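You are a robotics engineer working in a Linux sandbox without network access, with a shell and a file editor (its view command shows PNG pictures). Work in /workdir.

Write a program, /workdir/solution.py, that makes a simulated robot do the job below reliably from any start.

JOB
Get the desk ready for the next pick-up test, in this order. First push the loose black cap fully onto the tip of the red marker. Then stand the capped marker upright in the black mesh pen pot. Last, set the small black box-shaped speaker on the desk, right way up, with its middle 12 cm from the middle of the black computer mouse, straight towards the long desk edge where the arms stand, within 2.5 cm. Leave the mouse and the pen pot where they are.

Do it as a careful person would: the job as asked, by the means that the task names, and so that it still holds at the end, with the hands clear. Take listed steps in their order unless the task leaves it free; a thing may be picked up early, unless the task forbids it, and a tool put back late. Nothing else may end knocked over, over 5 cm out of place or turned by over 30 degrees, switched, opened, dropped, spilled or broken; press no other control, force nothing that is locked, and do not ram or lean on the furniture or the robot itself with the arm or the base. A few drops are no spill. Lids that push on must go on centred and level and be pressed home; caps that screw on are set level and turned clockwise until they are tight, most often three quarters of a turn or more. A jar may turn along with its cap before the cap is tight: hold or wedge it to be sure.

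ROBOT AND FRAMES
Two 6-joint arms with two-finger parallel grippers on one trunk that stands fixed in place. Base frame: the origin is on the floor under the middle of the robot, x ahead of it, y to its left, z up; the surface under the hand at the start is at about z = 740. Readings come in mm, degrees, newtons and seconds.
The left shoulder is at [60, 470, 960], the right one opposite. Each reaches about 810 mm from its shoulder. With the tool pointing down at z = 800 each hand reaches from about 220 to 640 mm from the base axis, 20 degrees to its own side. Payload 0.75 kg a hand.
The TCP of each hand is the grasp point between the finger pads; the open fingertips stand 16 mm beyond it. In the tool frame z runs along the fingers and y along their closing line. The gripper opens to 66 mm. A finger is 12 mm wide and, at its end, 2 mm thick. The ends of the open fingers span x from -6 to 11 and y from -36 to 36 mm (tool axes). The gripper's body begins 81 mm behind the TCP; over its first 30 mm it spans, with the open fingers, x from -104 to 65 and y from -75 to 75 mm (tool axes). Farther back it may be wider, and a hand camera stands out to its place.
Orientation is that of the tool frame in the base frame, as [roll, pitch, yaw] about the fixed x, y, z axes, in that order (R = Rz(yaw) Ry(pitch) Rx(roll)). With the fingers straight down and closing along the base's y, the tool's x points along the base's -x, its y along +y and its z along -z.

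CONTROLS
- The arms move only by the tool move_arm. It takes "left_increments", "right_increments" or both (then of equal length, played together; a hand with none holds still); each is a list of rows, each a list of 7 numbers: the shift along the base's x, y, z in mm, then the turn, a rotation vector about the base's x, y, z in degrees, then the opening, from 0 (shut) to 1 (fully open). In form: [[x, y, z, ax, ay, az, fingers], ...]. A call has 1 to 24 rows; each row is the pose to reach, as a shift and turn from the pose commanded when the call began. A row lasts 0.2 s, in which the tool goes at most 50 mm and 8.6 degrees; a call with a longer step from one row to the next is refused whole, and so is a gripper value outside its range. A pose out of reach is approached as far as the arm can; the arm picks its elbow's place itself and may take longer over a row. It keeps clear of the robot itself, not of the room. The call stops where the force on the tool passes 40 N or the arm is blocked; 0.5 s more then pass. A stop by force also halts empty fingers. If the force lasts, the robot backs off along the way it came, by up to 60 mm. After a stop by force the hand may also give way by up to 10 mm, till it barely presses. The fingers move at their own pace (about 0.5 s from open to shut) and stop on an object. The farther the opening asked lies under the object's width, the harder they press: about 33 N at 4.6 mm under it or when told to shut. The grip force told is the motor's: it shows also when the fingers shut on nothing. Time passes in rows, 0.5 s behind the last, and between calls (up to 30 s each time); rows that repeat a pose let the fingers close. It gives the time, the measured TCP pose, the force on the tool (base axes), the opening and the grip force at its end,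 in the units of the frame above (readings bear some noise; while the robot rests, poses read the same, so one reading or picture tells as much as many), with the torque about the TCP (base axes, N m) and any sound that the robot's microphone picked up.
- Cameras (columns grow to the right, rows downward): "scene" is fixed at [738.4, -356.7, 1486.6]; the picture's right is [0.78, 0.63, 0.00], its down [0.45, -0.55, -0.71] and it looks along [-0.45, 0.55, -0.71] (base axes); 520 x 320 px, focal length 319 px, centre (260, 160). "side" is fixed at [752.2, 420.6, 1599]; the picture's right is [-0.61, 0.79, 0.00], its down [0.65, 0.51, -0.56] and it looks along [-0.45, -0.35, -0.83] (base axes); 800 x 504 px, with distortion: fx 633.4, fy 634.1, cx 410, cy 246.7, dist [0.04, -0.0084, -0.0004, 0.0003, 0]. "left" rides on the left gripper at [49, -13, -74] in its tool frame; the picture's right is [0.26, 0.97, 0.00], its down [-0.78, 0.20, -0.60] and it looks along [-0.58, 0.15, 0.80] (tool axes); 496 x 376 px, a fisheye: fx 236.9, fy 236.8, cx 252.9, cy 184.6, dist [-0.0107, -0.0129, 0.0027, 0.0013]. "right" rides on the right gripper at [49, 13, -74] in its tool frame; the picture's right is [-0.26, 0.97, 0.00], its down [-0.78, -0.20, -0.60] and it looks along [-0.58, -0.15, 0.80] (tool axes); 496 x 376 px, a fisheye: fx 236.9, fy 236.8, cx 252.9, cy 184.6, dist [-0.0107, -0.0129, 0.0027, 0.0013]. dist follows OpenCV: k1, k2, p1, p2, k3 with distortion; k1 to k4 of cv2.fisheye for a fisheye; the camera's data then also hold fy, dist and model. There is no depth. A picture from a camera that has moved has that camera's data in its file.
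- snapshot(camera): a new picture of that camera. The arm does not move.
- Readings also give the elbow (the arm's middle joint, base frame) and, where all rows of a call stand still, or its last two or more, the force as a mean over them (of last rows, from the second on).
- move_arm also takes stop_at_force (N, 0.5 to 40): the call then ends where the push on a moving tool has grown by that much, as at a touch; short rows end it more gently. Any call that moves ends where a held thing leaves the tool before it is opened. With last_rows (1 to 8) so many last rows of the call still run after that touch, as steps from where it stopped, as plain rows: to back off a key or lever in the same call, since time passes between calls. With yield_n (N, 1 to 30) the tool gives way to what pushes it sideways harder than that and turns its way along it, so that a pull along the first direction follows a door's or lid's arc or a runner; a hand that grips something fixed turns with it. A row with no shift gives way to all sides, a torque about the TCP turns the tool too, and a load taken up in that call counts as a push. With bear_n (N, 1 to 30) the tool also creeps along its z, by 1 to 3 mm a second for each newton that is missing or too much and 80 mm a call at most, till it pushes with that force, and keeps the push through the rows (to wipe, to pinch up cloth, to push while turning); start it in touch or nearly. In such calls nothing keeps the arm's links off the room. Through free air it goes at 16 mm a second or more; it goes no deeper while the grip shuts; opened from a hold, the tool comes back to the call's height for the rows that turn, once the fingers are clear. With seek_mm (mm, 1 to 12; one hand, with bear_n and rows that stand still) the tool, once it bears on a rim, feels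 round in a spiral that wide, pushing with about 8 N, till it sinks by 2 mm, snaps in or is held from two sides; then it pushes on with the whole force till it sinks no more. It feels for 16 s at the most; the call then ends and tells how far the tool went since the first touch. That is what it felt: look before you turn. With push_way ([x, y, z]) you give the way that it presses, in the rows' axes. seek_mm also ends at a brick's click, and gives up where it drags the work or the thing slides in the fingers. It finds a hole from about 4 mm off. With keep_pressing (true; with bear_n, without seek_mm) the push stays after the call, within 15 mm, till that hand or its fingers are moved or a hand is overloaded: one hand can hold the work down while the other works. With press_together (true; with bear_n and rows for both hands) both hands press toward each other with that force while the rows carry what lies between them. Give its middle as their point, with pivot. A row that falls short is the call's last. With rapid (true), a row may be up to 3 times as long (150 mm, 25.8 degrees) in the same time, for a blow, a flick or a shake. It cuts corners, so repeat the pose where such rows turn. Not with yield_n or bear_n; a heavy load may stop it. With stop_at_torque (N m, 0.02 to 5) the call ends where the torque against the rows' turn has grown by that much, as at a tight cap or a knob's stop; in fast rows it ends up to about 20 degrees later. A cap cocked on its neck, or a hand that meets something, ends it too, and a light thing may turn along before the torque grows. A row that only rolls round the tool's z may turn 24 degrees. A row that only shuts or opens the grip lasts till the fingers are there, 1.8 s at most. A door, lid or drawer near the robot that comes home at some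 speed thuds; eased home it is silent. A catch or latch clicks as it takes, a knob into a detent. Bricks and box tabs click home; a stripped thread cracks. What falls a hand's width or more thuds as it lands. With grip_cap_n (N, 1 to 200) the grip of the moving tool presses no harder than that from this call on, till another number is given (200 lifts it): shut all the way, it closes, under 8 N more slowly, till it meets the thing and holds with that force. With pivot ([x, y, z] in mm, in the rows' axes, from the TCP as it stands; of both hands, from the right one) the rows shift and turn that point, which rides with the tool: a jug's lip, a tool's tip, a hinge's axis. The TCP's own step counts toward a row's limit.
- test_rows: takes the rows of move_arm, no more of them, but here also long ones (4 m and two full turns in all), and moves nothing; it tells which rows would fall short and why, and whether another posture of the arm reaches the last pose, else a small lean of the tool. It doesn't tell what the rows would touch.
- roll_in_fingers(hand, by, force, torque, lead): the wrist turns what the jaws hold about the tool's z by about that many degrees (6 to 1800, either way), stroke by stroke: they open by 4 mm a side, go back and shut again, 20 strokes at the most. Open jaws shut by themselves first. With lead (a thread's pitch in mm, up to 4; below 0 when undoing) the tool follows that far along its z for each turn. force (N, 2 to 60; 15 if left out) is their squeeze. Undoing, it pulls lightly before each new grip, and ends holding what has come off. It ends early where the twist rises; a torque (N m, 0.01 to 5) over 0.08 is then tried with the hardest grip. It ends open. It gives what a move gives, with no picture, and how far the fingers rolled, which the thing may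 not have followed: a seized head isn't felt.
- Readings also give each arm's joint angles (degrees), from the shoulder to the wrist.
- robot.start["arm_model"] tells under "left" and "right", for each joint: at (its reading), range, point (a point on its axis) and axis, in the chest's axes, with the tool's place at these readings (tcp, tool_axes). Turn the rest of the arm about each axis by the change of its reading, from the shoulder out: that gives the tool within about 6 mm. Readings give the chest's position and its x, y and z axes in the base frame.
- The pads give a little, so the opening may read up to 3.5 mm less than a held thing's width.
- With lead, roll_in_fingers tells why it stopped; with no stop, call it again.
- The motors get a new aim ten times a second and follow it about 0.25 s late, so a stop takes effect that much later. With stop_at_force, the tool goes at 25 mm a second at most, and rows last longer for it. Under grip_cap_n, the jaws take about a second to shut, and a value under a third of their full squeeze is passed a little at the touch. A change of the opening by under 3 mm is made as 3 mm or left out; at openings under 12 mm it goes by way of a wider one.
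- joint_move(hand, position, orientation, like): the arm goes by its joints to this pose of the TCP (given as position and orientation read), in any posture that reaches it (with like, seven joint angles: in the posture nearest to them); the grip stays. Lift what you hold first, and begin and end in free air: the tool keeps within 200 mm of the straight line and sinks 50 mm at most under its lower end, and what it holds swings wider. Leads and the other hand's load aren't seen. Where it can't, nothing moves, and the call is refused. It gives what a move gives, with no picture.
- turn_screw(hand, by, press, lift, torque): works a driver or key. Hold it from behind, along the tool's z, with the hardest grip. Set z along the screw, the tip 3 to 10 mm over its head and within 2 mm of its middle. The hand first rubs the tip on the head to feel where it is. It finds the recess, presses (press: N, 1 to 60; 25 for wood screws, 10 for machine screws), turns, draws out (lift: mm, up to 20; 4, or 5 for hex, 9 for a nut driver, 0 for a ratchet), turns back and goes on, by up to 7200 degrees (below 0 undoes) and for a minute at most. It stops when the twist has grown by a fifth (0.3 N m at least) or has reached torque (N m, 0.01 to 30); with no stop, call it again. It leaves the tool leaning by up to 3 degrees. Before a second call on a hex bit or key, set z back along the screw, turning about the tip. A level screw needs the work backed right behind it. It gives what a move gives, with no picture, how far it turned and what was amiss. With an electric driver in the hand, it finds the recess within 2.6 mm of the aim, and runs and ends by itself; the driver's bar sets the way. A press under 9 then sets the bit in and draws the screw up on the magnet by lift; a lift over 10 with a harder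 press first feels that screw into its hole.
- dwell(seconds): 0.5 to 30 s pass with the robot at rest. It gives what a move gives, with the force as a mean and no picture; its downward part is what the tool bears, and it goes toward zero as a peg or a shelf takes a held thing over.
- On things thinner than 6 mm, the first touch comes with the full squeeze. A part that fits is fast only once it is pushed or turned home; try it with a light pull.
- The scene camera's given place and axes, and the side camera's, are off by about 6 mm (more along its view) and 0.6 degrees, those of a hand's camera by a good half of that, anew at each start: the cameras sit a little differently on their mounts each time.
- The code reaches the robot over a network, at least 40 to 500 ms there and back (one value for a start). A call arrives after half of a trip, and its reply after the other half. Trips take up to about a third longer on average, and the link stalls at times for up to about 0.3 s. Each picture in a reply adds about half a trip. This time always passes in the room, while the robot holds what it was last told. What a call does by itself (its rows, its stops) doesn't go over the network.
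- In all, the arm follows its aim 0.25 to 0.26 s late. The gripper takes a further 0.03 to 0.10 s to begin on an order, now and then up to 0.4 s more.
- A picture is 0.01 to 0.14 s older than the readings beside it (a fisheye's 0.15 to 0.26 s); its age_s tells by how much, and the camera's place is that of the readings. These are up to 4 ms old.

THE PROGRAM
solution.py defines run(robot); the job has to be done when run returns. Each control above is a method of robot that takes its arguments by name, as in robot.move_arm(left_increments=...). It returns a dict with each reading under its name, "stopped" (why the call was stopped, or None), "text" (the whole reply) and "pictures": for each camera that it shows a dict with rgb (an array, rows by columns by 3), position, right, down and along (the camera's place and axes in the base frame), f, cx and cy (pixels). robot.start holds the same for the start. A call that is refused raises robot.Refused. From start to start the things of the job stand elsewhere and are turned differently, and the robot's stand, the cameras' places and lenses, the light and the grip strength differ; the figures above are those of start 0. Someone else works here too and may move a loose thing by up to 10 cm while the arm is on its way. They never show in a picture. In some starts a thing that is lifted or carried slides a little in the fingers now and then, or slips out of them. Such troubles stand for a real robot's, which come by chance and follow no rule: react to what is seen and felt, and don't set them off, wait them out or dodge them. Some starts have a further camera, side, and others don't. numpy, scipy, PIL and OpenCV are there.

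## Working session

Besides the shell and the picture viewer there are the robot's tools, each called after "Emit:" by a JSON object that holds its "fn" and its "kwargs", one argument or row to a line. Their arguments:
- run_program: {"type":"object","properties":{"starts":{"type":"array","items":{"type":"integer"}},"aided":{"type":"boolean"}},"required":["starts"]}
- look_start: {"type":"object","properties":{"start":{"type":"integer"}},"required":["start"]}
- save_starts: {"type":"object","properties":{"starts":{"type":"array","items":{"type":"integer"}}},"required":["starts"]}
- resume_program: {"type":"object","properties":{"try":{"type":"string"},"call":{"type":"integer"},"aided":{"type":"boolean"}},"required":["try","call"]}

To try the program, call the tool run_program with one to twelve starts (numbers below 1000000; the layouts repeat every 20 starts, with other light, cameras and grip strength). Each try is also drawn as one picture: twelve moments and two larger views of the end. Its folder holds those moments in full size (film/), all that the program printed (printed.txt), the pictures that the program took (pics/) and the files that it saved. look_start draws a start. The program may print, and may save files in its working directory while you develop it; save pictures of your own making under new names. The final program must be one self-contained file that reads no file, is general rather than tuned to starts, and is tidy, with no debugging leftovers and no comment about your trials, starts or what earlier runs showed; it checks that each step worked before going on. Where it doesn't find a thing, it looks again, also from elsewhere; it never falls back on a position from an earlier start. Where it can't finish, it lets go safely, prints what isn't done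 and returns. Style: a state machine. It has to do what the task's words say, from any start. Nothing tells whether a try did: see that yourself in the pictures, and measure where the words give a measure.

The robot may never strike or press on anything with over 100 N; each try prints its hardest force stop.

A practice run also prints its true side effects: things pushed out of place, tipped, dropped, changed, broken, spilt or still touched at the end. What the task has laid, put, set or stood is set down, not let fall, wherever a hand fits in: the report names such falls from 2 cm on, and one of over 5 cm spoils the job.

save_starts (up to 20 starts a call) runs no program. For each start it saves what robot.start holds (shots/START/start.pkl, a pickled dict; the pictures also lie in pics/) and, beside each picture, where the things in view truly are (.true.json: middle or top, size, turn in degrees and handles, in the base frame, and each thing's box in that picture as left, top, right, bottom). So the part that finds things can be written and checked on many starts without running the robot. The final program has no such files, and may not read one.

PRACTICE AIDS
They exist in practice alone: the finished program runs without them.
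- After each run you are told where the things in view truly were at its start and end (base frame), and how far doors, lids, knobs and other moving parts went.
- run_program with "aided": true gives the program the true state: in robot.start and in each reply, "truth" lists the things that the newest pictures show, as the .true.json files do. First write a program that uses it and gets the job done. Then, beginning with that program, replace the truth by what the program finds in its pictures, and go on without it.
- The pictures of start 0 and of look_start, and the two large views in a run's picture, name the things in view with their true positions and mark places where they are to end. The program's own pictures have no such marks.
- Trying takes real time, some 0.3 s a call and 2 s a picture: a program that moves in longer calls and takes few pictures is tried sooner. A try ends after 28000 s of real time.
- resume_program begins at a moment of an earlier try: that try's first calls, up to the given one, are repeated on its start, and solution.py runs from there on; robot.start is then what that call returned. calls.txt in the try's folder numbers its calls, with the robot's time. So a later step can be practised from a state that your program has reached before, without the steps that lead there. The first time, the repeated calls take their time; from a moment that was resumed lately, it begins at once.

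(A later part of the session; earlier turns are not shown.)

```bash
cd /workdir; cat src/c_vision.py; cat v/coll.py; cat v/s161.py; cat v/replay.py
```

```text
# ---------------------------------------------------------------- vision

def camera_pose(picture):
    return frame(picture['right'], np.array(picture['down'], float)), np.array(picture['position'], float)


class View:
    """One picture, as maps of what is black, what is red and what the robot does not hide.

    The camera may truly be turned about `pivot`; `skew` is the best guess of that turn.
    """

    def __init__(self, picture, axes, eye, pivot=None, skew=np.zeros(3), doubt=0.0):
        self.axes, self.eye = axes, eye
        self.focal = np.array([picture['f'], picture.get('fy', picture['f'])], float)
        self.centre = np.array([picture['cx'], picture['cy']], float)
        self.fisheye = picture.get('model') == 'fisheye'
        self.dist = np.array(picture.get('dist', np.zeros(5)), float)
        self.pivot = self.eye if pivot is None else pivot
        self.skew, self.doubt = skew, doubt
        rgb = cv2.GaussianBlur(np.asarray(picture['rgb'], np.float32), (0, 0), 0.6)
        red, green, blue = np.moveaxis(rgb, -1, 0)
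        value = rgb.max(-1)
        redness = (red - np.maximum(green, blue)) / (red + green + 25)
        wood = (red > 1.12 * blue) & (redness < 0.22) & (value > 0.55 * np.percentile(value, 97))
        bright, tint = (np.median(value[wood]), np.median(redness[wood])) if wood.sum() > 500 else (190.0, 0.08)
        self.light = value / bright
        self.maps = [np.clip((0.72 - self.light) / 0.42, 0, 1), np.clip((redness - tint - 0.07) / 0.28, 0, 1)]
        self.open = np.zeros(value.shape, np.float32)
        self.open[1:-1, 1:-1] = 1
        if self.fisheye:
            rows, columns = np.indices(value.shape)
            self.open[np.hypot(columns - self.centre[0], rows - self.centre[1]) > 1.03 * self.focal[0]] = 0

    def project(self, points):
        v = (points - self.eye) @ self.axes
        k = self.dist
        if self.fisheye:
            radius = np.hypot(v[..., 0], v[..., 1]) + 1e-9
            angle = np.arctan2(radius, v[..., 2])
            a = np.minimum(angle, 1.4) ** 2
            flat = v[..., :2] * (angle * (1 + a * (k[0] + a * (k[1] + a * (k[2] + a * k[3])))) / radius)[..., None]
        else:
            x, y = np.moveaxis(v[..., :2] / np.maximum(v[..., 2:], 1), -1, 0)
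            r = np.minimum(x * x + y * y, 2)
            gain = 1 + r * (k[0] + r * (k[1] + r * k[4]))
            flat = np.stack([x * gain + 2 * k[2] * x * y + k[3] * (r + 2 * x * x),
                             y * gain + k[2] * (r + 2 * y * y) + 2 * k[3] * x * y], -1)
        return flat * self.focal + self.centre

    def unskew(self, axes, origin, skew):
        """Where a true pose appears to be, if the camera is truly turned by `skew`."""
        back = turn(-skew)
        return back @ axes, self.pivot + apply(back, origin - self.pivot)

    def hide(self, centres, radii):
        """Mark what lies behind these spheres as not seen."""
        depths = (centres - self.eye) @ self.axes[:, 2]
        ranges = norm(centres - self.eye)
        for pixel, radius, depth, far in zip(self.project(centres), radii, depths, ranges):
            if depth > 0.3 * far and far > 1.5 * radius:
                size = self.focal[0] * radius / (far if self.fisheye else depth)
                cv2.circle(self.open, (int(pixel[0]), int(pixel[1])), int(size + 1.5), 0, -1)

    @staticmethod
    def read(image, pixels):
        return map_coordinates(image, [pixels[..., 1], pixels[..., 0]], order=1)

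    def colour_at(self, colours, pixels):
        """Each outline point's own colour; the points run along the second last axis of `pixels`."""
        values = np.zeros(pixels.shape[:-1])
        for colour in np.unique(colours):
            values[..., colours == colour] = self.read(self.maps[colour], pixels[..., colours == colour, :])
        return values

    def across(self, points, normals):
        """Pixels of outline points, the outward way in the picture, and the pixels per mm."""
        pixels = self.project(points)
        return pixels, unit(self.project(points + 0.1 * normals) - pixels), self.focal[0] / norm(points - self.eye)

    def match(self, points, normals, colours, band):
        """How well outlines part the colour within them from its lack without: 1 at best."""
        pixels, outward, scale = self.across(points, normals)
        step = outward * np.maximum(band * scale, 1.0)[..., None]
        inner, outer = pixels - 0.8 * step, pixels + 1.3 * step
        seen = self.read(self.open, inner) * self.read(self.open, outer)
        contrast = self.colour_at(colours, inner) - self.colour_at(colours, outer)
        return (seen * contrast).sum(-1) / np.maximum(seen.sum(-1), 0.7 * len(colours))

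    def edges(self, points, normals, colours, reach):
        """For outline points: pixel, outward way, how far out the colour's edge lies, and its strength."""
        pixels, outward, scale = self.across(points, normals)
        reach = max(2.0, reach * np.median(scale))
        steps = np.arange(-int(reach) - 3, int(reach) + 3.1, 0.5)
        lines = pixels + steps[:, None, None] * outward
        fall = -np.gradient(self.colour_at(colours, lines), axis=0) * (self.read(self.open, lines) > 0.9)
        smooth = cv2.GaussianBlur(fall, (1, 9), 0, sigmaY=1.5)
        best = np.argmax(smooth * np.exp(-0.7 * (steps[:, None] / reach) ** 2), axis=0)
        near = np.maximum(fall, 0) * (abs(steps[:, None] - steps[best]) < 2.1)
        strength = near.sum(0)
        offset = (near * steps[:, None]).sum(0) / (strength + 1e-9)
        usable = self.read(self.open, pixels) * self.read(self.open, pixels + offset[:, None] * outward)
        return pixels, outward, offset, np.clip((strength - 0.2) / 0.4, 0, 1) * (usable > 0.9)


def placed(view, outline, axes, origin):
    """An outline in the base frame; of many poses, the rim that the middle one shows is used for all."""
    middle = axes.size // 18
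    points, normals, colours = outline((view.eye - origin.reshape(-1, 3)[middle]) @ axes.reshape(-1, 3, 3)[middle])
    return points @ inverse(axes) + origin[..., None, :], normals @ inverse(axes), colours


@dataclass
class Sight:
    """An outline in a view, with the function that turns parameters into its axes and origin."""
    view: View
    outline: object
    pose: object

    def score(self, values, band=1.8):
        return self.view.match(*placed(self.view, self.outline, *self.pose(values)), band)


def search(sights, prior, spread, count=1200):
    """The parameters that fit best, of many drawn ever more narrowly from their covariance."""
    random, root = np.random.default_rng(0), np.linalg.cholesky(spread)
    best = np.zeros(len(prior))
    for width in (1.4, 0.7, 0.3):
        draws = best + width * random.normal(size=(count, len(prior)))
        draws[count // 2] = best
        scores = sum(sight.score(prior + draws @ root.T, 1.5 + width) for sight in sights)
        best = draws[np.argmax(scores - 0.002 * dot(draws, draws))]
    return prior + root @ best


def fit(sights, prior, spread, first=None, reaches=(6, 4, 3, 2, 1.5, 1.5)):
    """Adjust parameters till the outlines lie on the pictures' edges; gives them and their covariance."""
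    count, extra = len(prior), len(sights)
    values = np.array(prior if first is None else first, float)
    stiffness = 4 * np.eye(count + extra)
    stiffness[:count, :count] = np.linalg.inv(spread)
    nudges = 0.01 * np.vstack([np.zeros(count), np.eye(count)])
    for reach in reaches:
        parts = []
        for sight, blur in zip(sights, np.eye(extra)):
            points, normals, colours = placed(sight.view, sight.outline, *sight.pose(values + nudges))
            pixels, outward, offset, weight = sight.view.edges(points[0], normals[0], colours, reach)
            slopes = dot(sight.view.project(points[1:]) - pixels, outward).T / 0.01
            parts.append((np.hstack([slopes, np.tile(blur, (len(slopes), 1))]), offset, weight))
        slopes, offset, weight = joined(*parts)
        pull = stiffness @ np.append(prior - values, np.zeros(extra))
        step = np.zeros(count + extra)
        for softness in (2 * reach, reach, 0.7 * reach, 0.7 * reach):
            trust = 0.7 * weight / (1 + ((offset - slopes @ step) / softness) ** 2) ** 2
            normal = slopes.T @ (slopes * trust[:, None]) + stiffness
            step = np.linalg.solve(normal, slopes.T @ (trust * offset) + pull)
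        values += step[:count]
    return values, np.linalg.inv(normal)[:count, :count]


def refine(view, thing, within=None):
    """Fit a thing's place, heading and height, and the camera's skew, to one view.

    With `within`, the thing is known to be about that near to the given place, and is searched for there.
    """
    shape = thing.shape
    sight = Sight(view, shape.outline, lambda v: view.unskew(*shape.pose(v[..., :3], v[..., 3]), v[..., 4:]))
    doubt = np.array([within or 80, within or 80, 1.1 * view.doubt, 6 if within else 30, *[view.doubt] * 3]) + 0.01
    prior = np.r_[thing.xy, DESK, thing.heading, view.skew], np.diag(doubt ** 2)
    values, _ = fit([sight], *prior, search([sight], *prior) if within else None)
    return Thing(shape, values[:3], values[3] if shape.period else 0.0, float(sight.score(values)), values[4:])


def find(view, shape, count=3):
    """The places on the desk where a shape fits one view best, the best first."""
    spots = grid(*[np.arange(low, high, 5) for low, high in WORK_AREA.T], [DESK])
    tiles = (spots[:, :2] - WORK_AREA[0]) // 100 @ [1, 100]
    colour = view.maps[shape.colour] * view.open
    trials = []
    for heading in np.arange(0, shape.period or 1, 10 if shape.size[0] > 120 else 15):
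        probes = view.unskew(np.eye(3), spots + about(Z, heading) @ shape.probe, view.skew)[1]
        likely = view.read(colour, view.project(probes)) > 0.4
        for tile in np.unique(tiles[likely]):
            bases = spots[likely & (tiles == tile)]
            poses = view.unskew(*shape.pose(bases, np.full(len(bases), heading)), view.skew)
            points, normals, colours = placed(view, shape.outline, *poses)
            scores = view.match(points[:, ::2], normals[:, ::2], colours[::2], 3.5)
            trials += [Thing(shape, bases[k], heading, scores[k]) for k in np.argsort(-scores)[:3]]
    seeds = []
    for trial in best_first(trials):
        if trial.score > 0.15 and len(seeds) < count and not any(trial.near(seed, 20, 50) for seed in seeds):
            seeds.append(trial)
    found = best_first(refine(view, seed) for seed in seeds)
    if shape is MARKER:     # its label lies 9 mm behind its middle, and it looks much the same turned about that
        found += [refine(view, Thing(shape, thing.base - 18 * thing.pose()[0][:, 0], thing.heading + 180))
                  for thing in found[:1]]
    return best_first(found)


def best_first(things):
    return sorted(things, key=lambda thing: -thing.score)


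exec(open('/workdir/v/replay.py').read())
import io,contextlib,copy as cp
out=[]
def st(a): return dict(name=a.name,joints=a.joints,position=a.position,axes=a.axes,opening=a.opening,grip=a.grip,held=a.held and (sname(a.held.shape),a.held.axes,a.held.origin))
def sh(t):
    try: return sname(t.shape)
    except Exception: return t.shape.name.upper()
hook(Body,'travel',before=lambda s,a,p,x,th:out.append((len(P.log),st(a),st(s.other(a)),p,x,[(sh(t),t.base,t.heading) for t in th])))
with contextlib.redirect_stdout(io.StringIO()): replay(sys.argv[1])
pickle.dump(out,open(f'/workdir/dev/trav_{sys.argv[1]}.pkl','wb'))
exec(open('/workdir/v/replay.py').read())
import io,contextlib
with contextlib.redirect_stdout(io.StringIO()): replay(sys.argv[1],int(sys.argv[2]))
ims=[]
for cam,view in JOB.eyes.views.items():
    for sh in (CAP,FALLEN_CAP):
        for t in find(view,sh):
            print(cam,sname(sh),t.xy,round(t.heading),round(t.score,2))
            if t.score>0.4:
                im=crop(view,R.rgb[cam],placed(view,t.shape.outline,*view.unskew(*t.pose(),t.skew)),size=200,pad=3); cv2.putText(im,f'{cam} {sname(sh)} {t.score:.2f}',(3,14),0,0.45,(255,0,0),1); ims.append(im)
sheet(ims,7,'/workdir/v/a.png')
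import sys,glob,pickle
for f in sorted(glob.glob('/workdir/'+__import__('os').environ.get('SRC','src')+'/[a-z]_*.py'))+['/workdir/v/trace.py','/workdir/v/ov.py']: exec(compile(open(f).read(),f,'exec'))
def replay(name,upto=10**9):
    global R
    globals()['VERBOSE']=True; R=Replay(name,upto)
    try: run(R)
    except End: pass
    return R
```

```bash
cd /workdir; cat v/lb.py; cat src/a_head.py; sed -n 95,187p src/b_shapes.py; cat v/trace.py
```

```text
import glob,re,sys,pickle,numpy as np
from numpy import array
rows=[]
for f in sorted(glob.glob('runs/0*/trace.txt')):
    if f.split('/')[1][:3]<sys.argv[1]: continue
    L=open(f).read().split('\n'); log=None
    for i,l in enumerate(L):
        if 'in_fingers' not in l: continue
        t=l.split('in_fingers')[1]; t=re.sub(r'(?<=[\d.])\s+(?=[-\d])',',',t)
        try: a,b=eval(t)
        except Exception: continue
        if not('touch' in L[i-1] or (rows and rows[-1][0]==f and rows[-1][1]==i-1)): continue
        log=log or pickle.load(open(f.replace('trace.txt','log.pkl'),'rb')); n=int(l[1:].split()[0])
        T=[t for t in log[n][2].get('truth') or [] if t['name']=='small speaker']
        rows.append((f,i,n,a,b,T[0]['centre'][2] if T else None))
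for f,i,n,a,b,z in rows:
    if z is None: continue
    stuck=z>756
    pa=a[0]-0.02*(a[1][0]/4)**2; pb=b[0]-0.02*(b[1][0]/4)**2
    if (stuck!=(a[0]>=b[0])) or abs(a[0]-b[0])<0.15 or stuck!=(pa>=pb): print(f.split('/')[1],n,'z',z,'STUCK' if stuck else 'left ',a[0],a[1],b[0],b[1],'pen %.2f %.2f'%(pa,pb))
print(len(rows),sum(z is not None and z>756 for *_,z in rows))
"""Cap the red marker, stand it in the pen pot and set the speaker down before the mouse.

Lengths are in mm, angles in degrees and forces in N, in the base frame unless said otherwise.
"""
from collections import Counter
from copy import copy
from dataclasses import dataclass, field, replace

import cv2
import numpy as np
from scipy.ndimage import map_coordinates
from scipy.optimize import least_squares
from scipy.spatial.transform import Rotation

DESK = 740.0
WORK_AREA = np.array([[200.0, -400.0], [800.0, 460.0]])
X, Y, Z = np.eye(3)


# ---------------------------------------------------------------- geometry

def norm(v):
    return np.linalg.norm(v, axis=-1)


def unit(v):
    v = np.asarray(v, float)
    return v / (norm(v)[..., None] + 1e-12)


def dot(a, b):
    return (a * b).sum(-1)


def turn(vector):
    """Rotation matrices of rotation vectors."""
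    vector = np.asarray(vector, float)
    matrices = Rotation.from_rotvec(vector.reshape(-1, 3), degrees=True).as_matrix()
    return matrices.reshape(vector.shape + (3,))


def about(axis, angle):
    return turn(np.asarray(angle, float)[..., None] * axis)


def turn_vector(matrix):
    return Rotation.from_matrix(matrix).as_rotvec(degrees=True)


def apply(matrix, vector):
    return (matrix @ np.asarray(vector, float)[..., None])[..., 0]


def inverse(matrix):
    return np.swapaxes(matrix, -1, -2)


def frame(x, y):
    """Axes with the given x and with y as near to the given one as it can be."""
    x, y = np.broadcast_arrays(unit(x), y)
    y = unit(y - x * dot(x, y)[..., None])
    return np.stack([x, y, np.cross(x, y)], -1)


def grid(*ranges):
    return np.stack(np.meshgrid(*ranges, indexing='ij'), -1).reshape(-1, len(ranges)).astype(float)


def wrap(angle, period=360):
    return (angle + period / 2) % period - period / 2




def pot_outline(eye):
    return joined(hull_outline(np.vstack([disc_z(0, 39.5), disc_z(4, 39.5)]), eye, 44),
                  hull_outline(disc_z(POT_HEIGHT - 1.5, POT_RADIUS), eye, 36))


def finger_outline(eye):
    """The edges of the fully open fingers, in the tool's axes."""
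    edges = [((7.4, 34, 16.8), (15.5, 50, -22), 16, X), ((7.4, 32.7, 16.8), (-2.3, 32.7, 16.8), 5, Z),
             ((-2.3, 32.7, 16.8), (-18.9, 37, -35), 14, -X)]
    parts = []
    for mirror in ([1, 1, 1], [1, -1, 1]):
        for start, end, count, outward in edges:
            points = np.linspace(start, end, count + 2)[1:-1] * mirror
            normals = unit(np.cross(points[-1] - points[0], points - eye))
            parts.append((points, normals * np.sign(normals @ outward)[:, None], np.full(count, BLACK)))
    return joined(*parts)


@dataclass(frozen=True, eq=False)
class Shape:
    """A thing in one way of resting on the desk."""
    name: str
    outline: object
    size: tuple                 # length along its heading, width, height
    rounding: float             # of its corners, seen from above
    period: float               # it looks the same after this turn; 0 if it is round
    least: float                # score that a sighting needs
    probe: tuple                # a point on it that has the colour below
    colour: int = BLACK
    origin: tuple = (0, 0, 0)   # of its outline, from the desk under its middle
    axes: np.ndarray = field(default_factory=lambda: np.eye(3))
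    dome: float = 0             # rounding of its upper edges
    front: np.ndarray = None    # the way that the speaker's cone or the cap's red end faces

    def pose(self, base, heading):
        rest = about(Z, heading)
        return rest @ self.axes, base + apply(rest, self.origin)

    def widened(self, margin):
        return replace(self, size=np.add(self.size, (2 * margin, 2 * margin, 0)), rounding=self.rounding + margin)


def speaker_shape(size, least, front=None):
    corners = grid([-0.5, 0.5], [-0.5, 0.5], [0, 1]) * np.subtract(size, 1)
    return Shape('speaker', lambda eye: hull_outline(corners, eye, 48), size, 2, 180, least, corners[-1] - 4,
                 front=front)


MARKER = Shape('marker', marker_outline, (126, 12, 12), 6, 360, 0.38, (20, 0, 6), RED, (63, 0, 6))
CAPPED = Shape('marker', capped_outline, (138, 13, 13), 6, 360, 0.38, (-45, 0, 6), RED, (57, 0, 6))
CAP = Shape('cap', cap_outline, (14, 14, 50), 7, 0, 0.42, (0, 0, 20), axes=frame(-Z, Y))
FALLEN_CAP = Shape('cap', cap_outline, (50, 14, 14), 6, 360, 0.5, (0, 0, 6), origin=(25, 0, 6.5), front=-X)
MOUSE = Shape('mouse', mouse_outline, (106, 62, 39), 22, 360, 0.46, (0, 24, 10), dome=22)
SPEAKER = speaker_shape((46, 35, 20), 0.42, Z)
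OVERTURNED = speaker_shape((46, 35, 20), 0.42, -Z)
ON_SIDE = speaker_shape((46, 20, 35), 0.5)      # the cone of these two is taken to face along their -y
ON_END = speaker_shape((35, 20, 46), 0.5)
POT = Shape('pot', pot_outline, (80, 80, POT_HEIGHT), 40, 0, 0.27, (0, 0, 3))
FULL_POT = replace(POT, size=(90, 90, 142), rounding=45)


@dataclass(eq=False)
class Thing:
    """A shape at a place on the desk, with its score and the camera's skew where it was seen."""
    shape: Shape
    base: np.ndarray
    heading: float
    score: float = 1.0
    skew: np.ndarray = field(default_factory=lambda: np.zeros(3))

    @property
    def xy(self):
        return self.base[:2]

    def pose(self):
        return self.shape.pose(self.base, self.heading)

    def near(self, other, distance, angle):
        return (self.shape is other.shape and norm(self.xy - other.xy) < distance
                and abs(wrap(self.heading - other.heading, self.shape.period or 1)) < angle)

    def distance(self, points):
        """From points to the rounded box that holds the thing."""
        size, rounding, dome = np.array(self.shape.size), self.shape.rounding, self.shape.dome
        local = (points - np.append(self.xy, DESK)) @ about(Z, self.heading)
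        beside = norm(np.maximum(abs(local[..., :2]) - size[:2] / 2 + rounding, 0)) - rounding + dome
        above = local[..., 2] - size[2] + dome
        within = np.minimum(np.maximum(beside, above), 0)
        return np.hypot(np.maximum(beside, 0), np.maximum(above, 0)) + within - dome




# ================= dev harness
import pickle, time, traceback
np.set_printoptions(precision=1, suppress=True, linewidth=200)
TN={'marker':'red marker','cap':'red marker cap','mouse':'computer mouse','speaker':'small speaker','pot':'pen pot'}
def pack(r):
    r=dict(r)
    if r.get('pictures'): r['pictures']={k:{**p,'rgb':None} for k,p in r['pictures'].items()}
    r.pop('text',0)
    return r
class Proxy:
    def __init__(s,r): s.r=r; s.start=r.start; s.Refused=r.Refused; s.log=[('start',{},pack(r.start))]; s.T={}; s.last=r.start; s.note(r.start)
    def note(s,r):
        for t in r.get('truth') or []: s.T[t['name']]=t
    def call(s,n,k):
        r=getattr(s.r,n)(**k); s.log.append((n,k,pack(r))); s.note(r)
        if n!='snapshot':
            s.last=r
            if r.get('heard'): say('   heard',r['heard'])
            if r.get('stopped'): say('   STOPPED',r['stopped'])
        return r
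    def move_arm(s,**k): return s.call('move_arm',k)
    def snapshot(s,**k): return s.call('snapshot',k)
P=None
LINES=[]
def say(*a):
    line=f'[{len(P.log)-1} {P.last["t"]:.0f}s] '+' '.join(map(str,a)); LINES.append(line)
    if VERBOSE and not QUIET: _print(line)
_print=print; VERBOSE=False
def print(*a,**k):
    if P: LINES.append('!! '+' '.join(map(str,a)))
    _print(*a,**k)
def vs(th):
    t=P.T.get(TN[th.shape.name]); s=f'{th.shape.name[:3]} {th.base[:2].round()} h{th.heading:.0f} s{th.score:.2f}'
    return s+(f' e{(th.xy-t["centre"][:2]).round()}' if t else '')
def hook(cls,name,after=None,before=None):
    f=getattr(cls,name)
    def g(self,*a,**k):
        if before: before(self,*a,**k)
        r=f(self,*a,**k)
        if after: after(self,r,*a,**k)
        return r
    g.__name__=name; setattr(cls,name,g)
def rel():
    m,c=P.T.get('red marker'),P.T.get('red marker cap')
    return f'true d {norm(np.array(m["centre"])-c["centre"])-88:.0f}' if m and c else ''
for n in 'survey turn_speaker pass_on cap_marker stand_marker place_speaker recover give_up'.split(): hook(Job,n,before=lambda s,n=n:say('==',n))
hook(Job,'take',before=lambda s,r:say('== take',r.name,r.arm.name,f'{r.cost:.1f}',r.grips.pitches,[t.name for t in r.takers or []]))
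def vs2(th):
    t=P.T.get(TN[th.shape.name]); return f'{th.shape.name[:3]} {th.score:.2f} e{norm(th.xy-t["centre"][:2]):.0f}' if t else vs(th)
hook(Eyes,'survey',lambda s,r,*a:say('   seen',' | '.join((vs if len(P.log)<2 else vs2)(t) for t in r.values())))
hook(Eyes,'close_look',lambda s,r,*a,**k:say('   close',vs(r)+f' z{r.base[2]-DESK:.0f} skew {r.skew}' if r else None))
hook(Eyes,'in_fingers',lambda s,r,a,h,g:say('   in_fingers',[(round(float(x),2),v) for x,v in r]))
def sname(s): return [k for k,v in globals().items() if v is s and k.isupper()][0]
def _facing(s,r,t):
    T=P.T.get(TN[t.shape.name],{})
    if r.shape is not SPEAKER or T.get('tilt'): say('   facing',sname(r.shape),round(r.heading),'true',T.get('yaw'),T.get('tilt'))
hook(Eyes,'facing',_facing)
hook(Eyes,'red_in',lambda s,r,*a:say('   red_in',r))
hook(Body,'touch_down',lambda s,r,a,p,x:say(f'   touch {r-p[2]:.1f}',P.last[a.name+'_wrist_force']))
hook(Body,'shut',lambda s,r,a,*f:say('   shut',a.name,a.opening,P.last[a.name+'_grip_force']))
hook(Join,'look',lambda s,r,*a,**k:say('   look',' '.join(f'{x:.2f}' for x in r),'off',s.offset(),f't{norm(s.tilt()):.1f}',rel(),'dp',s.values[10:13],'sk',s.values[13:]))
hook(Join,'squeeze',lambda s,r,j,f:say('   squeeze',f,np.array(s.offset()),[round(float(norm(np.array(P.last[a.name+'_wrist_force']))),0) for a in s.hands]))
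hook(Join,'stroke',lambda s,r,g,*a:say('   stroke',g[-1],s.offset(),P.last[s.hands[1].name+'_wrist_force']))
import glob
class End(BaseException): pass
class Replay:
    replay=1
    class Refused(Exception): pass
    def __init__(s,name,upto=10**9):
        d=glob.glob(f'/workdir/runs/{name}*')[0]; s.files={c:sorted(glob.glob(f'{d}/pics/*_{c}.png'),key=lambda f:int(f.split('/')[-1].split('_')[0])) for c in('left','right','scene','side')}
        s.log=pickle.load(open(d+'/log.pkl','rb')); s.start=s.unpack(s.log[0][2]); s.i=0; s.upto=upto; s.rgb={}
    def unpack(s,r):
        r=dict(r)
        if r.get('pictures'): r['pictures']={k:{**p,'rgb':cv2.imread(s.files[k].pop(0))[...,::-1].copy()} for k,p in r['pictures'].items()}
        return r
    def next(s,n):
        s.i+=1
        if s.i>=len(s.log) or s.i>s.upto: raise End
        if s.log[s.i][0]!=n: print('DIVERGED at',s.i); raise End
        r=s.unpack(s.log[s.i][2])
        for k,p in (r.get('pictures') or {}).items(): s.rgb[k]=p['rgb']
        return r
    def move_arm(s,**k): return s.next('move_arm')
    def snapshot(s,**k): return s.next('snapshot')
class Resumed:
    def __init__(s,robot,name,n): s.robot=robot; s.old=Replay(name); s.n=n; s.start=s.old.start; s.Refused=robot.Refused
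    def call(s,n,k):
        global QUIET
        QUIET=s.old.i<s.n-1
        return s.old.next(n) if s.old.i<s.n else getattr(s.robot,n)(**k)
    def move_arm(s,**k): return s.call('move_arm',k)
    def snapshot(s,**k): return s.call('snapshot',k)
RESUME=None; QUIET=False
def run(robot):
    global P,JOB
    if RESUME:
        key=lambda r:np.r_[r['left_position'],r['right_position']]
        robot=Resumed(robot,*(RESUME if isinstance(RESUME,tuple) else min(RESUME,key=lambda e:norm(key(Replay(e[0]).log[e[1]][2])-key(robot.start)))))
    P=Proxy(robot)
    try:
        JOB=Job(P); JOB.run(); print(len(P.log),'calls, picks',JOB.picks,'pecks',sum('stroke -19' in l for l in LINES))
    except Exception: print(traceback.format_exc()[-420:] if "done" not in traceback.format_exc()[-9:] else "done")
    finally:
        if type(robot).__name__!='Replay': pickle.dump(P.log,open('log.pkl','wb')); open('trace.txt','w').write('\n'.join(LINES)+'\n')
```

```bash
cd /workdir; cat src/f_plan.py
```

```text
# ---------------------------------------------------------------- planning

DOWN = frame(X, -Y)     # the tool's axes with the fingers straight down


@dataclass(frozen=True)
class Grips:
    """The ways to take a thing off the desk."""
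    height: float       # of the point between the pads
    clear: float        # height of the fingertips
    opening: float      # of the fingers on their way down
    places: tuple       # of that point, along the thing's heading
    headings: tuple     # of the tool's x, from the thing's heading
    pitches: tuple      # the most welcome one first
    rolls: tuple = (0,)
    twists: tuple = (0,)
    offset: float = 0   # of the point between the pads from their middle line, along the tool's x


ROLLS = (0, -6, 6, -12, 12)
SQUARE = (0, 90, 180, 270)
ALL_ROUND = tuple(range(0, 360, 10))
GRIPS = {MARKER: Grips(6, 0.5, 30, (8,), (0,), (28, 21), ROLLS),
         CAP: Grips(37, 27, 40, (0,), ALL_ROUND, (-35, -28, -42), offset=-2),
         FALLEN_CAP: Grips(6.5, 0.5, 30, (-12,), (0,), (34, 26), ROLLS),
         CAPPED: Grips(6, 0.5, 30, (55,), (180,), (34, 26), ROLLS),
         SPEAKER: Grips(10, 1.5, 66, (0,), SQUARE, (-10, 5, -24, 20, -35, -43), (0, -7, 7), (0, -15, 15)),
         OVERTURNED: Grips(10, 1.5, 66, (0,), SQUARE, (-48,), (0, -7, 7), (0, -15, 15)),
         ON_SIDE: Grips(17.5, 9.5, 66, (0,), (90,), (42,)),
         ON_END: Grips(23, 15, 66, (0,), (90,), (42,))}


def grip_sets(shape):
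    """The grips on a shape, in sets that each hold it in the same way."""
    sets = [GRIPS[shape]]
    if sets[0].headings == SQUARE:
        sets = [replace(sets[0], headings=(0, 180), opening=54), replace(sets[0], headings=(90, 270))]
    return [replace(grips, pitches=(pitch,)) for grips in sets for pitch in grips.pitches]


def any_grips(shape):
    """All ways to take a thing that is only to be put elsewhere."""
    if shape is CAP:
        return GRIPS[CAP]
    if shape.name == 'speaker':
        headings = (90, 270) if shape in (ON_SIDE, ON_END) else SQUARE
        return replace(GRIPS[SPEAKER], height=GRIPS[shape].height, clear=GRIPS[shape].clear, headings=headings)
    places = {MARKER: (0, 22, -22, -46), CAPPED: (0, 26, -26, 52, -52), FALLEN_CAP: (0, 14, -14)}[shape]
    return replace(GRIPS[shape], opening=25, places=places, headings=(0, 180), pitches=(0, 15, -15, 30, -30, -42),
                   rolls=ROLLS + (-20, 20))


@dataclass
class Pose:
    """A pose of the tool, what it costs, and how the thing sits in the fingers there."""
    cost: float = np.inf
    position: np.ndarray = None
    axes: np.ndarray = None
    held: Held = None

    def back(self, distance):
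        return self.position - distance * self.axes[:, 2]


def cheapest(arm, positions, axes, costs, ways, things, opening):
    """The index and the cost of the best of many poses, each with the shifts from which it is approached."""
    joints = arm.solve(positions + ways, axes)
    costs = costs + arm.strain(joints).max(0)
    best = 0, np.inf
    for few in np.array_split(np.argsort(costs), len(costs) // 40 + 1):
        if costs[few[0]] >= best[1]:
            break
        gaps = gap_to_room(arm.spheres(joints[:, few], opening, False), things).min(0)
        totals = costs[few] + crowding(gaps) + (np.maximum(14 - gaps, 0) / 2) ** 2
        best = min(best, (few[np.argmin(totals)], totals.min()), key=lambda pair: pair[1])
    return best


def unlike(axes, like):
    """What it costs to turn away from axes that were chosen before, if any."""
    return 0 if like is None else (norm(turn_vector(axes @ like.T)) / 12) ** 2


def grasp_poses(thing, grips):
    """Positions, axes and costs of all grips on a thing, and how each holds it."""
    place, heading, pitch, roll, twist = grid(grips.places, grips.headings, grips.pitches, grips.rolls, grips.twists).T
    level = about(Z, heading) @ DOWN @ about(Y, pitch)
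    ahead, along = -level[:, 2, 0], -level[:, 2, 2]
    depth = FINGERTIP + (5 * abs(ahead) + grips.clear - grips.height) / along
    pads, points = PAD + grips.offset * X + depth[:, None] * Z, place[:, None] * X + grips.height * Z
    axes = about(Z, thing.heading + heading + twist) @ about(X, roll) @ DOWN @ about(Y, pitch)
    raised = np.radians(abs(roll))[:, None] * (thing.shape.size[1] / 2 + 3) * Z
    positions = thing.base + points @ about(Z, thing.heading).T + raised - apply(axes, pads)
    costs = (roll / 8) ** 2 + (twist / 13) ** 2 + (place / 60) ** 2 + abs(pitch - GRIPS[thing.shape].pitches[0]) / 25
    if thing.shape is SPEAKER:
        costs += np.where(heading % 180, 1, 1.5 * (pitch < -30))    # its long sides catch on slanting fingers
    rest = about(Z, heading * (thing.shape.period == 0)) @ thing.shape.axes     # a round thing faces the hand
    return positions, axes, costs, inverse(level) @ rest, pads + apply(inverse(level), thing.shape.origin - points)


def plan_grasp(arm, thing, grips, others, like=None):
    """The best grip on a thing."""
    positions, axes, costs, held_axes, held_origins = grasp_poses(thing, grips)
    ways = -np.array([0, 40, 100])[:, None, None] * axes[..., 2]
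    best, cost = cheapest(arm, positions, axes, costs + unlike(axes, like), ways, others, grips.opening)
    return Pose(cost, positions[best], axes[best], Held(thing.shape, held_axes[best], held_origins[best]))


def plan_set_down(arm, held, spots, headings, others, costs=0):
    """The best way to set a held thing down, of the given spots and headings."""
    positions, axes = held.tool_pose(*held.shape.pose(np.insert(spots, 2, DESK, axis=-1), headings))
    ways = np.stack([0 * positions, 0 * positions + 30 * Z, -60 * axes[..., 2]])
    best, cost = cheapest(arm, positions, axes, costs, ways, others, GRIPS[held.shape].opening)
    return Pose(cost, positions[best], axes[best], held)


def plan_levelling(arm, axes, origin, others):
    """The pose that puts a held thing into a pose on the desk, as nearly level as the hand can hold it."""
    held, parts = arm.held, np.linspace(1, 0, 5)
    level_position, level_axes = held.tool_pose(axes, origin)
    tools = turn(parts[:, None] * turn_vector(level_axes @ arm.axes.T)) @ arm.axes
    positions = level_position + (level_axes - tools) @ PINCH
    best, cost = cheapest(arm, positions, tools, 40 * (1 - parts), np.zeros((1, 1, 3)), others, arm.opening)
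    return Pose(cost, positions[best], tools[best], held)


def plan_delivery(arm, held, spot, others):
    return plan_set_down(arm, held, np.tile(spot, (len(ALL_ROUND), 1)), np.array(ALL_ROUND), others)


def bare_spots(shape, aside, others, eyes):
    """Places and headings for a thing, at these distances to the left, and what their lack of room costs."""
    options = grid(np.arange(290, 520, 30), aside, np.arange(0, 360, 20))
    bases, headings = np.insert(options[:, :2], 2, DESK, axis=1), options[:, 2]
    ends = bases + np.array([-0.5, 0, 0.5])[:, None, None] * shape.size[0] * about(Z, headings)[..., 0]
    room = np.min([eyes.room_at(ends) - 15] + [thing.distance(ends) - 0.7 * thing.shape.size[2] for thing in others],
                  axis=(0, 1))
    return bases, headings, 2 * crowding(0.4 * room)


def plan_waiting(arm, ahead, others, eyes):
    """Where a hand may keep its load just over the desk, out of the other hand's way and about so far ahead."""
    bases, headings, costs = bare_spots(arm.held.shape, arm.side * np.arange(230, 360, 30), others, eyes)
    return plan_set_down(arm, arm.held, bases[:, :2], headings, others, costs + abs(bases[:, 0] - ahead) / 100)


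def plan_relay(arm, held, takers, others, eyes):
    """The best way to set a held thing on bare desk, where one of the takers has a good grip on it."""
    shape = held.shape
    bases, headings, costs = bare_spots(shape, np.arange(-210, 211, 30), others, eyes)
    grips = replace(GRIPS[shape], rolls=(0,), twists=(0,), pitches=GRIPS[shape].pitches[:2])
    positions, axes, grip_costs, _, _ = grasp_poses(Thing(shape, np.zeros(3), 0), grips)
    rests = about(Z, headings)[:, None]
    taking = np.min([taker.strain(taker.solve(bases[:, None] + apply(rests, positions), rests @ axes)) + grip_costs
                     for taker in takers], axis=(0, 2))
    costs += norm(bases - arm.position) / 300
    setting = arm.strain(arm.solve(*held.tool_pose(*shape.pose(bases, headings))))
    few = np.argsort(costs + setting + 2 * taking)[:80]
    taking = [min(plan_grasp(taker, Thing(shape, bases[k], headings[k]), grips, others).cost for taker in takers)
              for k in few]
    return plan_set_down(arm, held, bases[few, :2], headings[few], others, costs[few] + 2 * np.array(taking))


def plan_standing(arm, held, pot, others, like=None):
    """The best way to stand the capped marker in the pot, leaning a little towards the wall near its foot."""
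    heading, lean = grid(ALL_ROUND, [-7, 7]).T
    axes = about(Z, heading) @ about(Y, lean) @ frame(Z, Y)
    feet = pot.base + 13 * unit(axes[..., 0] * [1, 1, 0]) + 4 * Z
    positions, tools = held.tool_pose(axes, feet + MARKER_LENGTH * axes[..., 0])
    ways = np.array([0, 60, 115])[:, None, None] * Z
    towards_hand = dot(axes[..., :2, 0], tools[..., :2, 2]) < 0
    best, cost = cheapest(arm, positions, tools, 0.5 * towards_hand + unlike(tools, like), ways, others, 40)
    return Pose(cost, positions[best], tools[best], held)


def with_cap_on(cap):
    """How the capped marker sits in the fingers that hold its cap."""
    return Held(CAPPED, cap.axes * [-1, -1, 1], cap.origin - CAP_DEPTH * cap.axes[:, 0])


def tipped_up(held):
    """How a speaker that is not upright sits in the same fingers, after a quarter turn towards upright."""
    x, y, z = held.axes.T
    if held.shape is OVERTURNED:
        shape, side = (ON_END, x) if abs(x[2]) > abs(y[2]) else (ON_SIDE, y)
        axes = frame(np.cross(side, z) * np.sign(side[2]), z)
    else:
        along = x if held.shape is ON_SIDE else z
        shape, axes = SPEAKER, frame(along, np.cross(along, y))
    return Held(shape, axes, held.origin + (held.shape.size[2] * z - shape.size[2] * axes[:, 2]) / 2)


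def plan_meeting(holder, capper, things, eyes, random):
    """The meeting poses in which the hands are at ease, and both cameras see the parts against bare desk."""
    arms = holder, capper, capper, capper
    middle = np.array([370, 0, DESK + 190, 0, 20, 180, 0])
    widths = np.array([70, 90, 50, 90, 25, 110, 12])
    options, costs = np.empty((0, 8)), np.empty(0)
    for count, narrowing in ((9000, 0), (1500, 0.2), (800, 0.08)):
        if narrowing:
            trials = options[np.argsort(costs)[random.integers(0, 10, count)]]
            trials[:, :7] += narrowing * widths * random.normal(size=(count, 7))
        else:
            trials = np.c_[middle + widths * random.normal(size=(count, 7)), random.choice([-1, 1], count)]
        poses = meeting_poses(holder, capper, trials)
        joints = [arm.solve(*pose) for arm, pose in zip(arms, poses)]
        cost = ((trials[:, 6] / 14) ** 2 + abs(trials[:, 2] - DESK) / 100 + (np.minimum(trials[:, 4], 0) / 8) ** 2
                + sum(Arm.strain(q) + np.maximum(Arm.STRETCHED + 8 - q[:, 2], 0) / 2 for q in joints[:3])
                + 0.1 * Arm.strain(joints[3]))
        few = np.argsort(cost)[:160]
        spheres = [arm.spheres(q[few]) for arm, q in zip(arms, joints)]
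        gaps = [np.minimum(gap_to_room(each, things), each[0][..., 2].min(-1) - DESK) for each in spheres]
        cost = (cost[few] + crowding(gap_between(*[(c[:, r > 7.5], r[r > 7.5]) for c, r in spheres[:2]]))
                + crowding(gaps[0] / 2) + crowding(np.min([gaps[1], gaps[2], gaps[3] + 10], axis=0) / 2))
        for position, axes in poses[:2]:
            eye = position[few] + apply(axes[few], HAND_CAMERA)
            ray = unit(trials[few, :3] - eye)
            behind = eye + ray * ((DESK + np.c_[[0, 40, 80]] - eye[:, 2]) / np.minimum(ray[:, 2], -0.01))[..., None]
            room = np.min([eyes.room_at(behind[0]), *[thing.distance(behind).min(0) for thing in things]], axis=0)
            cost += 7 * np.clip(1 - room / 80, 0, 1) ** 2
        options, costs = np.vstack([options, trials[few]]), np.append(costs, cost)
    return [Pose(costs.min(), *pose) for pose in meeting_poses(holder, capper, options[np.argmin(costs)])]


def meeting_poses(holder, capper, values):
    """Tool poses of the marker's hand, and of the cap's hand with the cap home, just before the tip and well off it.

    The values are the tip's place; the marker's bearing, slope and roll; and the roll between the hands,
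    as its excess over a quarter turn and its sense.
    """
    bearing, slope, roll, excess, sense = np.moveaxis(values[..., 3:], -1, 0)
    marker = about(Z, bearing) @ about(Y, -slope) @ about(X, roll)
    cap = marker @ about(X, sense * (90 + excess)) * [-1, -1, 1]
    return [holder.held.tool_pose(marker, values[..., :3])] + [
        capper.held.tool_pose(cap, values[..., :3] + gap * marker[..., 0]) for gap in (-CAP_DEPTH, FIRST_GAP, 80)]
```

```bash
cd /workdir; python3 v/lb.py 030 | cut -c1-200; grep -n "in_fingers" runs/052_start135/trace.txt | tail -12 | cut -c1-200; grep -n "in_fingers" runs/05[01]_start121/trace.txt | tail -4 | cut -c1-200
```

```text
030_start16 208 z 750.0 left  0.61 [-10.3   3.9  -2.8  10.8  -2.6] 0.74 [ -0.7  -0.9 -15.1  -1.   -0.6] pen 0.48 0.74
032_start20 48 z 763.0 STUCK 0.57 [ 6.3 -2.5 -0.9 -6.5 -7.1] 0.62 [ -0.8  -0.7 -14.3  -0.2  -4.5] pen 0.52 0.62
032_start20 157 z 763.0 STUCK 0.48 [ 7.4  0.8 -0.3 -1.3  0.7] 0.58 [  0.6   0.5 -17.7  -2.5   0.3] pen 0.41 0.58
032_start20 275 z 763.0 STUCK 0.52 [ 7.4  1.  -0.2 -1.5 -0.1] 0.69 [  2.4   0.9 -16.4  -2.6  -0.3] pen 0.45 0.68
032_start20 393 z 763.0 STUCK 0.56 [ 4.7  0.3 -0.3 -3.2 -0.4] 0.7 [  1.3  -0.2 -14.4   1.6  -1. ] pen 0.53 0.70
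032_start20 512 z 763.0 STUCK 0.53 [ 6.8  0.6 -0.2 -1.4  1.2] 0.66 [  2.7   0.4 -16.2  -1.4   1.5] pen 0.47 0.65
032_start24 53 z 763.0 STUCK 0.59 [ 4.  -3.2 -0.3 -1.8 -1.1] 0.69 [ -3.3  -2.9 -16.7   2.7  -0.7] pen 0.57 0.68
032_start24 216 z 763.0 STUCK 0.46 [ 8.  -0.2 -0.3 -1.3 -0.2] 0.53 [ -0.2  -2.8 -18.1  -2.1  -0.5] pen 0.38 0.53
032_start24 406 z 757.0 STUCK 0.37 [-16.   11.3  -1.7  -1.8   7.5] 0.52 [ -2.2   5.4 -15.3  -0.3   3.3] pen 0.05 0.51
035_start41 275 z 766.0 STUCK 0.64 [ 0.1 -6.5  0.1  1.9 -0.9] 0.54 [-10.   -9.1 -11.4  -2.8  -5.7] pen 0.64 0.42
035_start53 207 z 750.0 left  0.09 [-3.8 -0.7  0.6 -1.2 -0.2] 0.34 [ 15.7   6.  -17.7   2.6   0.9] pen 0.07 0.03
035_start57 293 z 755.0 left  0.45 [  4.  -11.4  -1.   -0.6  -0. ] 0.52 [ -1.2  -7.3 -14.3  -0.2  -0. ] pen 0.43 0.52
037_start46 275 z 750.0 left  0.51 [ 10.3   5.3  -2.8 -10.    3. ] 0.64 [  0.3   0.2 -10.9  -2.6  -1.5] pen 0.38 0.64
041_start40 266 z 763.0 STUCK 0.32 [10.8  0.2 -0.6  2.   0.3] 0.76 [  1.3   0.8 -16.6   0.   -1. ] pen 0.17 0.76
041_start41 271 z 767.0 STUCK 0.58 [-0.1 -6.8  0.1  0.1 -1.3] 0.51 [-11.4  -9.7 -11.7  -2.8  -6.3] pen 0.58 0.35
041_start41 278 z 765.0 STUCK 0.56 [-0.1 -6.7  0.1  0.  -0.7] 0.5 [-10.6  -9.3 -11.2  -2.5  -5.7] pen 0.56 0.36
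042_start68 207 z 750.0 left  0.09 [-1.2 -2.6  2.  -3.3  0.7] 0.14 [  6.8  -3.7 -16.7   0.2   0.2] pen 0.09 0.08
043_start79 284 z 755.0 left  0.39 [ 2.7  6.7 -0.6 -0.8 -3.1] 0.49 [ -0.3   7.2 -13.    0.4  -2.4] pen 0.38 0.49
045_start93 235 z 767.0 STUCK 0.43 [ 0.1 -7.5 -0.8 -5.  -1.2] 0.28 [ -2.3  -7.5 -16.   -0.1   2.5] pen 0.43 0.27
045_start93 241 z 768.0 STUCK 0.41 [ 0.2 -7.6 -0.7 -4.1 -1.3] 0.27 [ -3.3  -7.8 -16.4   0.3   1.8] pen 0.41 0.26
047_start93 218 z 767.0 STUCK 0.41 [ 0.  -7.5 -0.7 -4.3 -2.1] 0.26 [ -2.1  -7.5 -15.7  -0.4   2.1] pen 0.41 0.25
047_start93 223 z 768.0 STUCK 0.4 [ 0.3 -7.6 -0.8 -4.3 -1.5] 0.26 [ -2.5  -7.7 -16.1  -0.    1.7] pen 0.40 0.25
047_start93 235 z 766.0 STUCK 0.41 [ 0.1 -7.5 -0.8 -4.7 -1.6] 0.27 [ -1.9  -7.3 -15.6  -0.7   2.5] pen 0.41 0.27
047_start93 240 z 766.0 STUCK 0.42 [ 0.2 -7.5 -0.9 -5.  -1.3] 0.27 [ -1.7  -7.2 -15.4  -0.8   2.7] pen 0.42 0.27
048_start81 294 z 750.0 left  0.35 [13.9 -0.2 -1.   0.8 -1.4] 0.37 [  1.6   0.1 -15.7   0.5  -1.3] pen 0.11 0.37
049_start117 207 z 766.0 STUCK 0.55 [ 2.2  9.5 -1.8 -7.9  4. ] 0.47 [-14.1   5.9 -11.1   2.9   3. ] pen 0.54 0.22
052_start133 332 z 765.0 STUCK 0.47 [ 0.1 -6.4 -0.4 -0.7  1. ] 0.34 [ -0.   -6.3 -13.8  -1.8   2. ] pen 0.47 0.34
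052_start135 329 z 750.0 left  0.39 [ 2.9  2.4  0.6 -4.6  0.3] 0.67 [-16.3   0.5 -33.3   2.3  -6.3] pen 0.38 0.34
052_start135 336 z 750.0 left  0.39 [ 7.1  4.1  0.4 -3.5  1.2] 0.63 [-15.7  -6.9 -31.1   2.5  -4.9] pen 0.33 0.32
052_start135 343 z 750.0 left  0.39 [ 7.   2.8  0.4 -3.5  0.7] 0.51 [-11.   -4.5 -34.3  -2.7   2.5] pen 0.33 0.36
052_start137 221 z 767.0 STUCK 0.38 [ 0.3  7.5 -0.9 -1.   3.3] 0.26 [-10.1   6.9 -16.6   0.6   0.8] pen 0.38 0.13
052_start181 286 z 770.0 STUCK 0.58 [-1.2 -6.  -0.1  0.4  0.8] 0.48 [-14.   -8.7 -14.4  -5.4  -4.8] pen 0.58 0.23
225 68
70:[224 328s]    in_fingers [(0.88, array([-0.5, -0.1, -0.8,  1.7, -0.2])), (0.88, array([-0.8, -0.2, -1.4,  2.1, -0.2]))]
74:[237 355s]    in_fingers [(0.78, array([-0. , -0.2, -0.3,  1.5, -0.1])), (0.78, array([-0.1, -0.4, -0.5,  1.6, -0.2]))]
97:[315 478s]    in_fingers [(0.65, array([-0.1, -0.4, -2.3, -6.4, -0.1])), (0.66, array([ 0.3, -0.6, -2.5, -6.5, -0.2]))]
99:[327 494s]    in_fingers [(0.2, array([-1.6,  0.6,  0.8,  1.2,  0.3])), (0.58, array([-12.6,  -0.1, -16.6,   1.5,  -3.7]))]
100:[329 495s]    in_fingers [(0.39, array([ 2.9,  2.4,  0.6, -4.6,  0.3])), (0.67, array([-16.3,   0.5, -33.3,   2.3,  -6.3]))]
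101:[334 507s]    in_fingers [(0.18, array([-3.3, -5.4, -0.3, -0.4, -0.4])), (0.51, array([-13.6,  -7.8, -18.9,   3. ,  -1.3]))]
102:[336 509s]    in_fingers [(0.39, array([ 7.1,  4.1,  0.4, -3.5,  1.2])), (0.63, array([-15.7,  -6.9, -31.1,   2.5,  -4.9]))]
103:[341 515s]    in_fingers [(0.21, array([ 5.4, -4.9,  1.2, -3.3, -0.8])), (0.45, array([ -8.6,  -1.1, -19.8,  -4.3,  -0.3]))]
104:[343 516s]    in_fingers [(0.39, array([ 7. ,  2.8,  0.4, -3.5,  0.7])), (0.51, array([-11. ,  -4.5, -34.3,  -2.7,   2.5]))]
124:[395 593s]    in_fingers [(0.8, array([ 1.9, -0.4,  0.1, -0.3, -0.2])), (0.75, array([  3.4,  -0.2,  -4.6, -29.8,  -0.6]))]
126:[406 607s]    in_fingers [(0.47, array([-16. ,  -2.3,  -1.5,   2.6,  -0.2])), (0.83, array([  0.1,  -1.8, -17.1,   3.5,   0.2]))]
127:[408 608s]    in_fingers [(0.3, array([-9.9,  7.8, -0.6, -0.1,  0.6])), (0.84, array([  0.4,  -2.5, -32.4,   1.6,  -0.1]))]
130:[366 584s]    in_fingers [(0.88, array([ 0.6, -0.1, -0.1,  0.9,  0.4])), (0.87, array([ 0.5, -0.1, -0.3,  0.9,  0.4]))]
152:[437 687s]    in_fingers [(0.67, array([-2.6, -0.3, -4.2, -1.5,  0. ])), (0.79, array([ 2.1,  0.7, -7.8, -8. , -2.7]))]
154:[450 708s]    in_fingers [(0.6, array([ 0.3,  7.7,  0.6, -1.4, -1.3])), (0.38, array([ 13.6,   7.2, -15. ,   0.6,  -1.6]))]
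155:[455 716s]    in_fingers [(0.3, array([-7.4,  2.5, -0.5, -1.2, -4.6])), (0.71, array([  3.6,   1.4, -15.3,   0.3,  -5. ]))]
```

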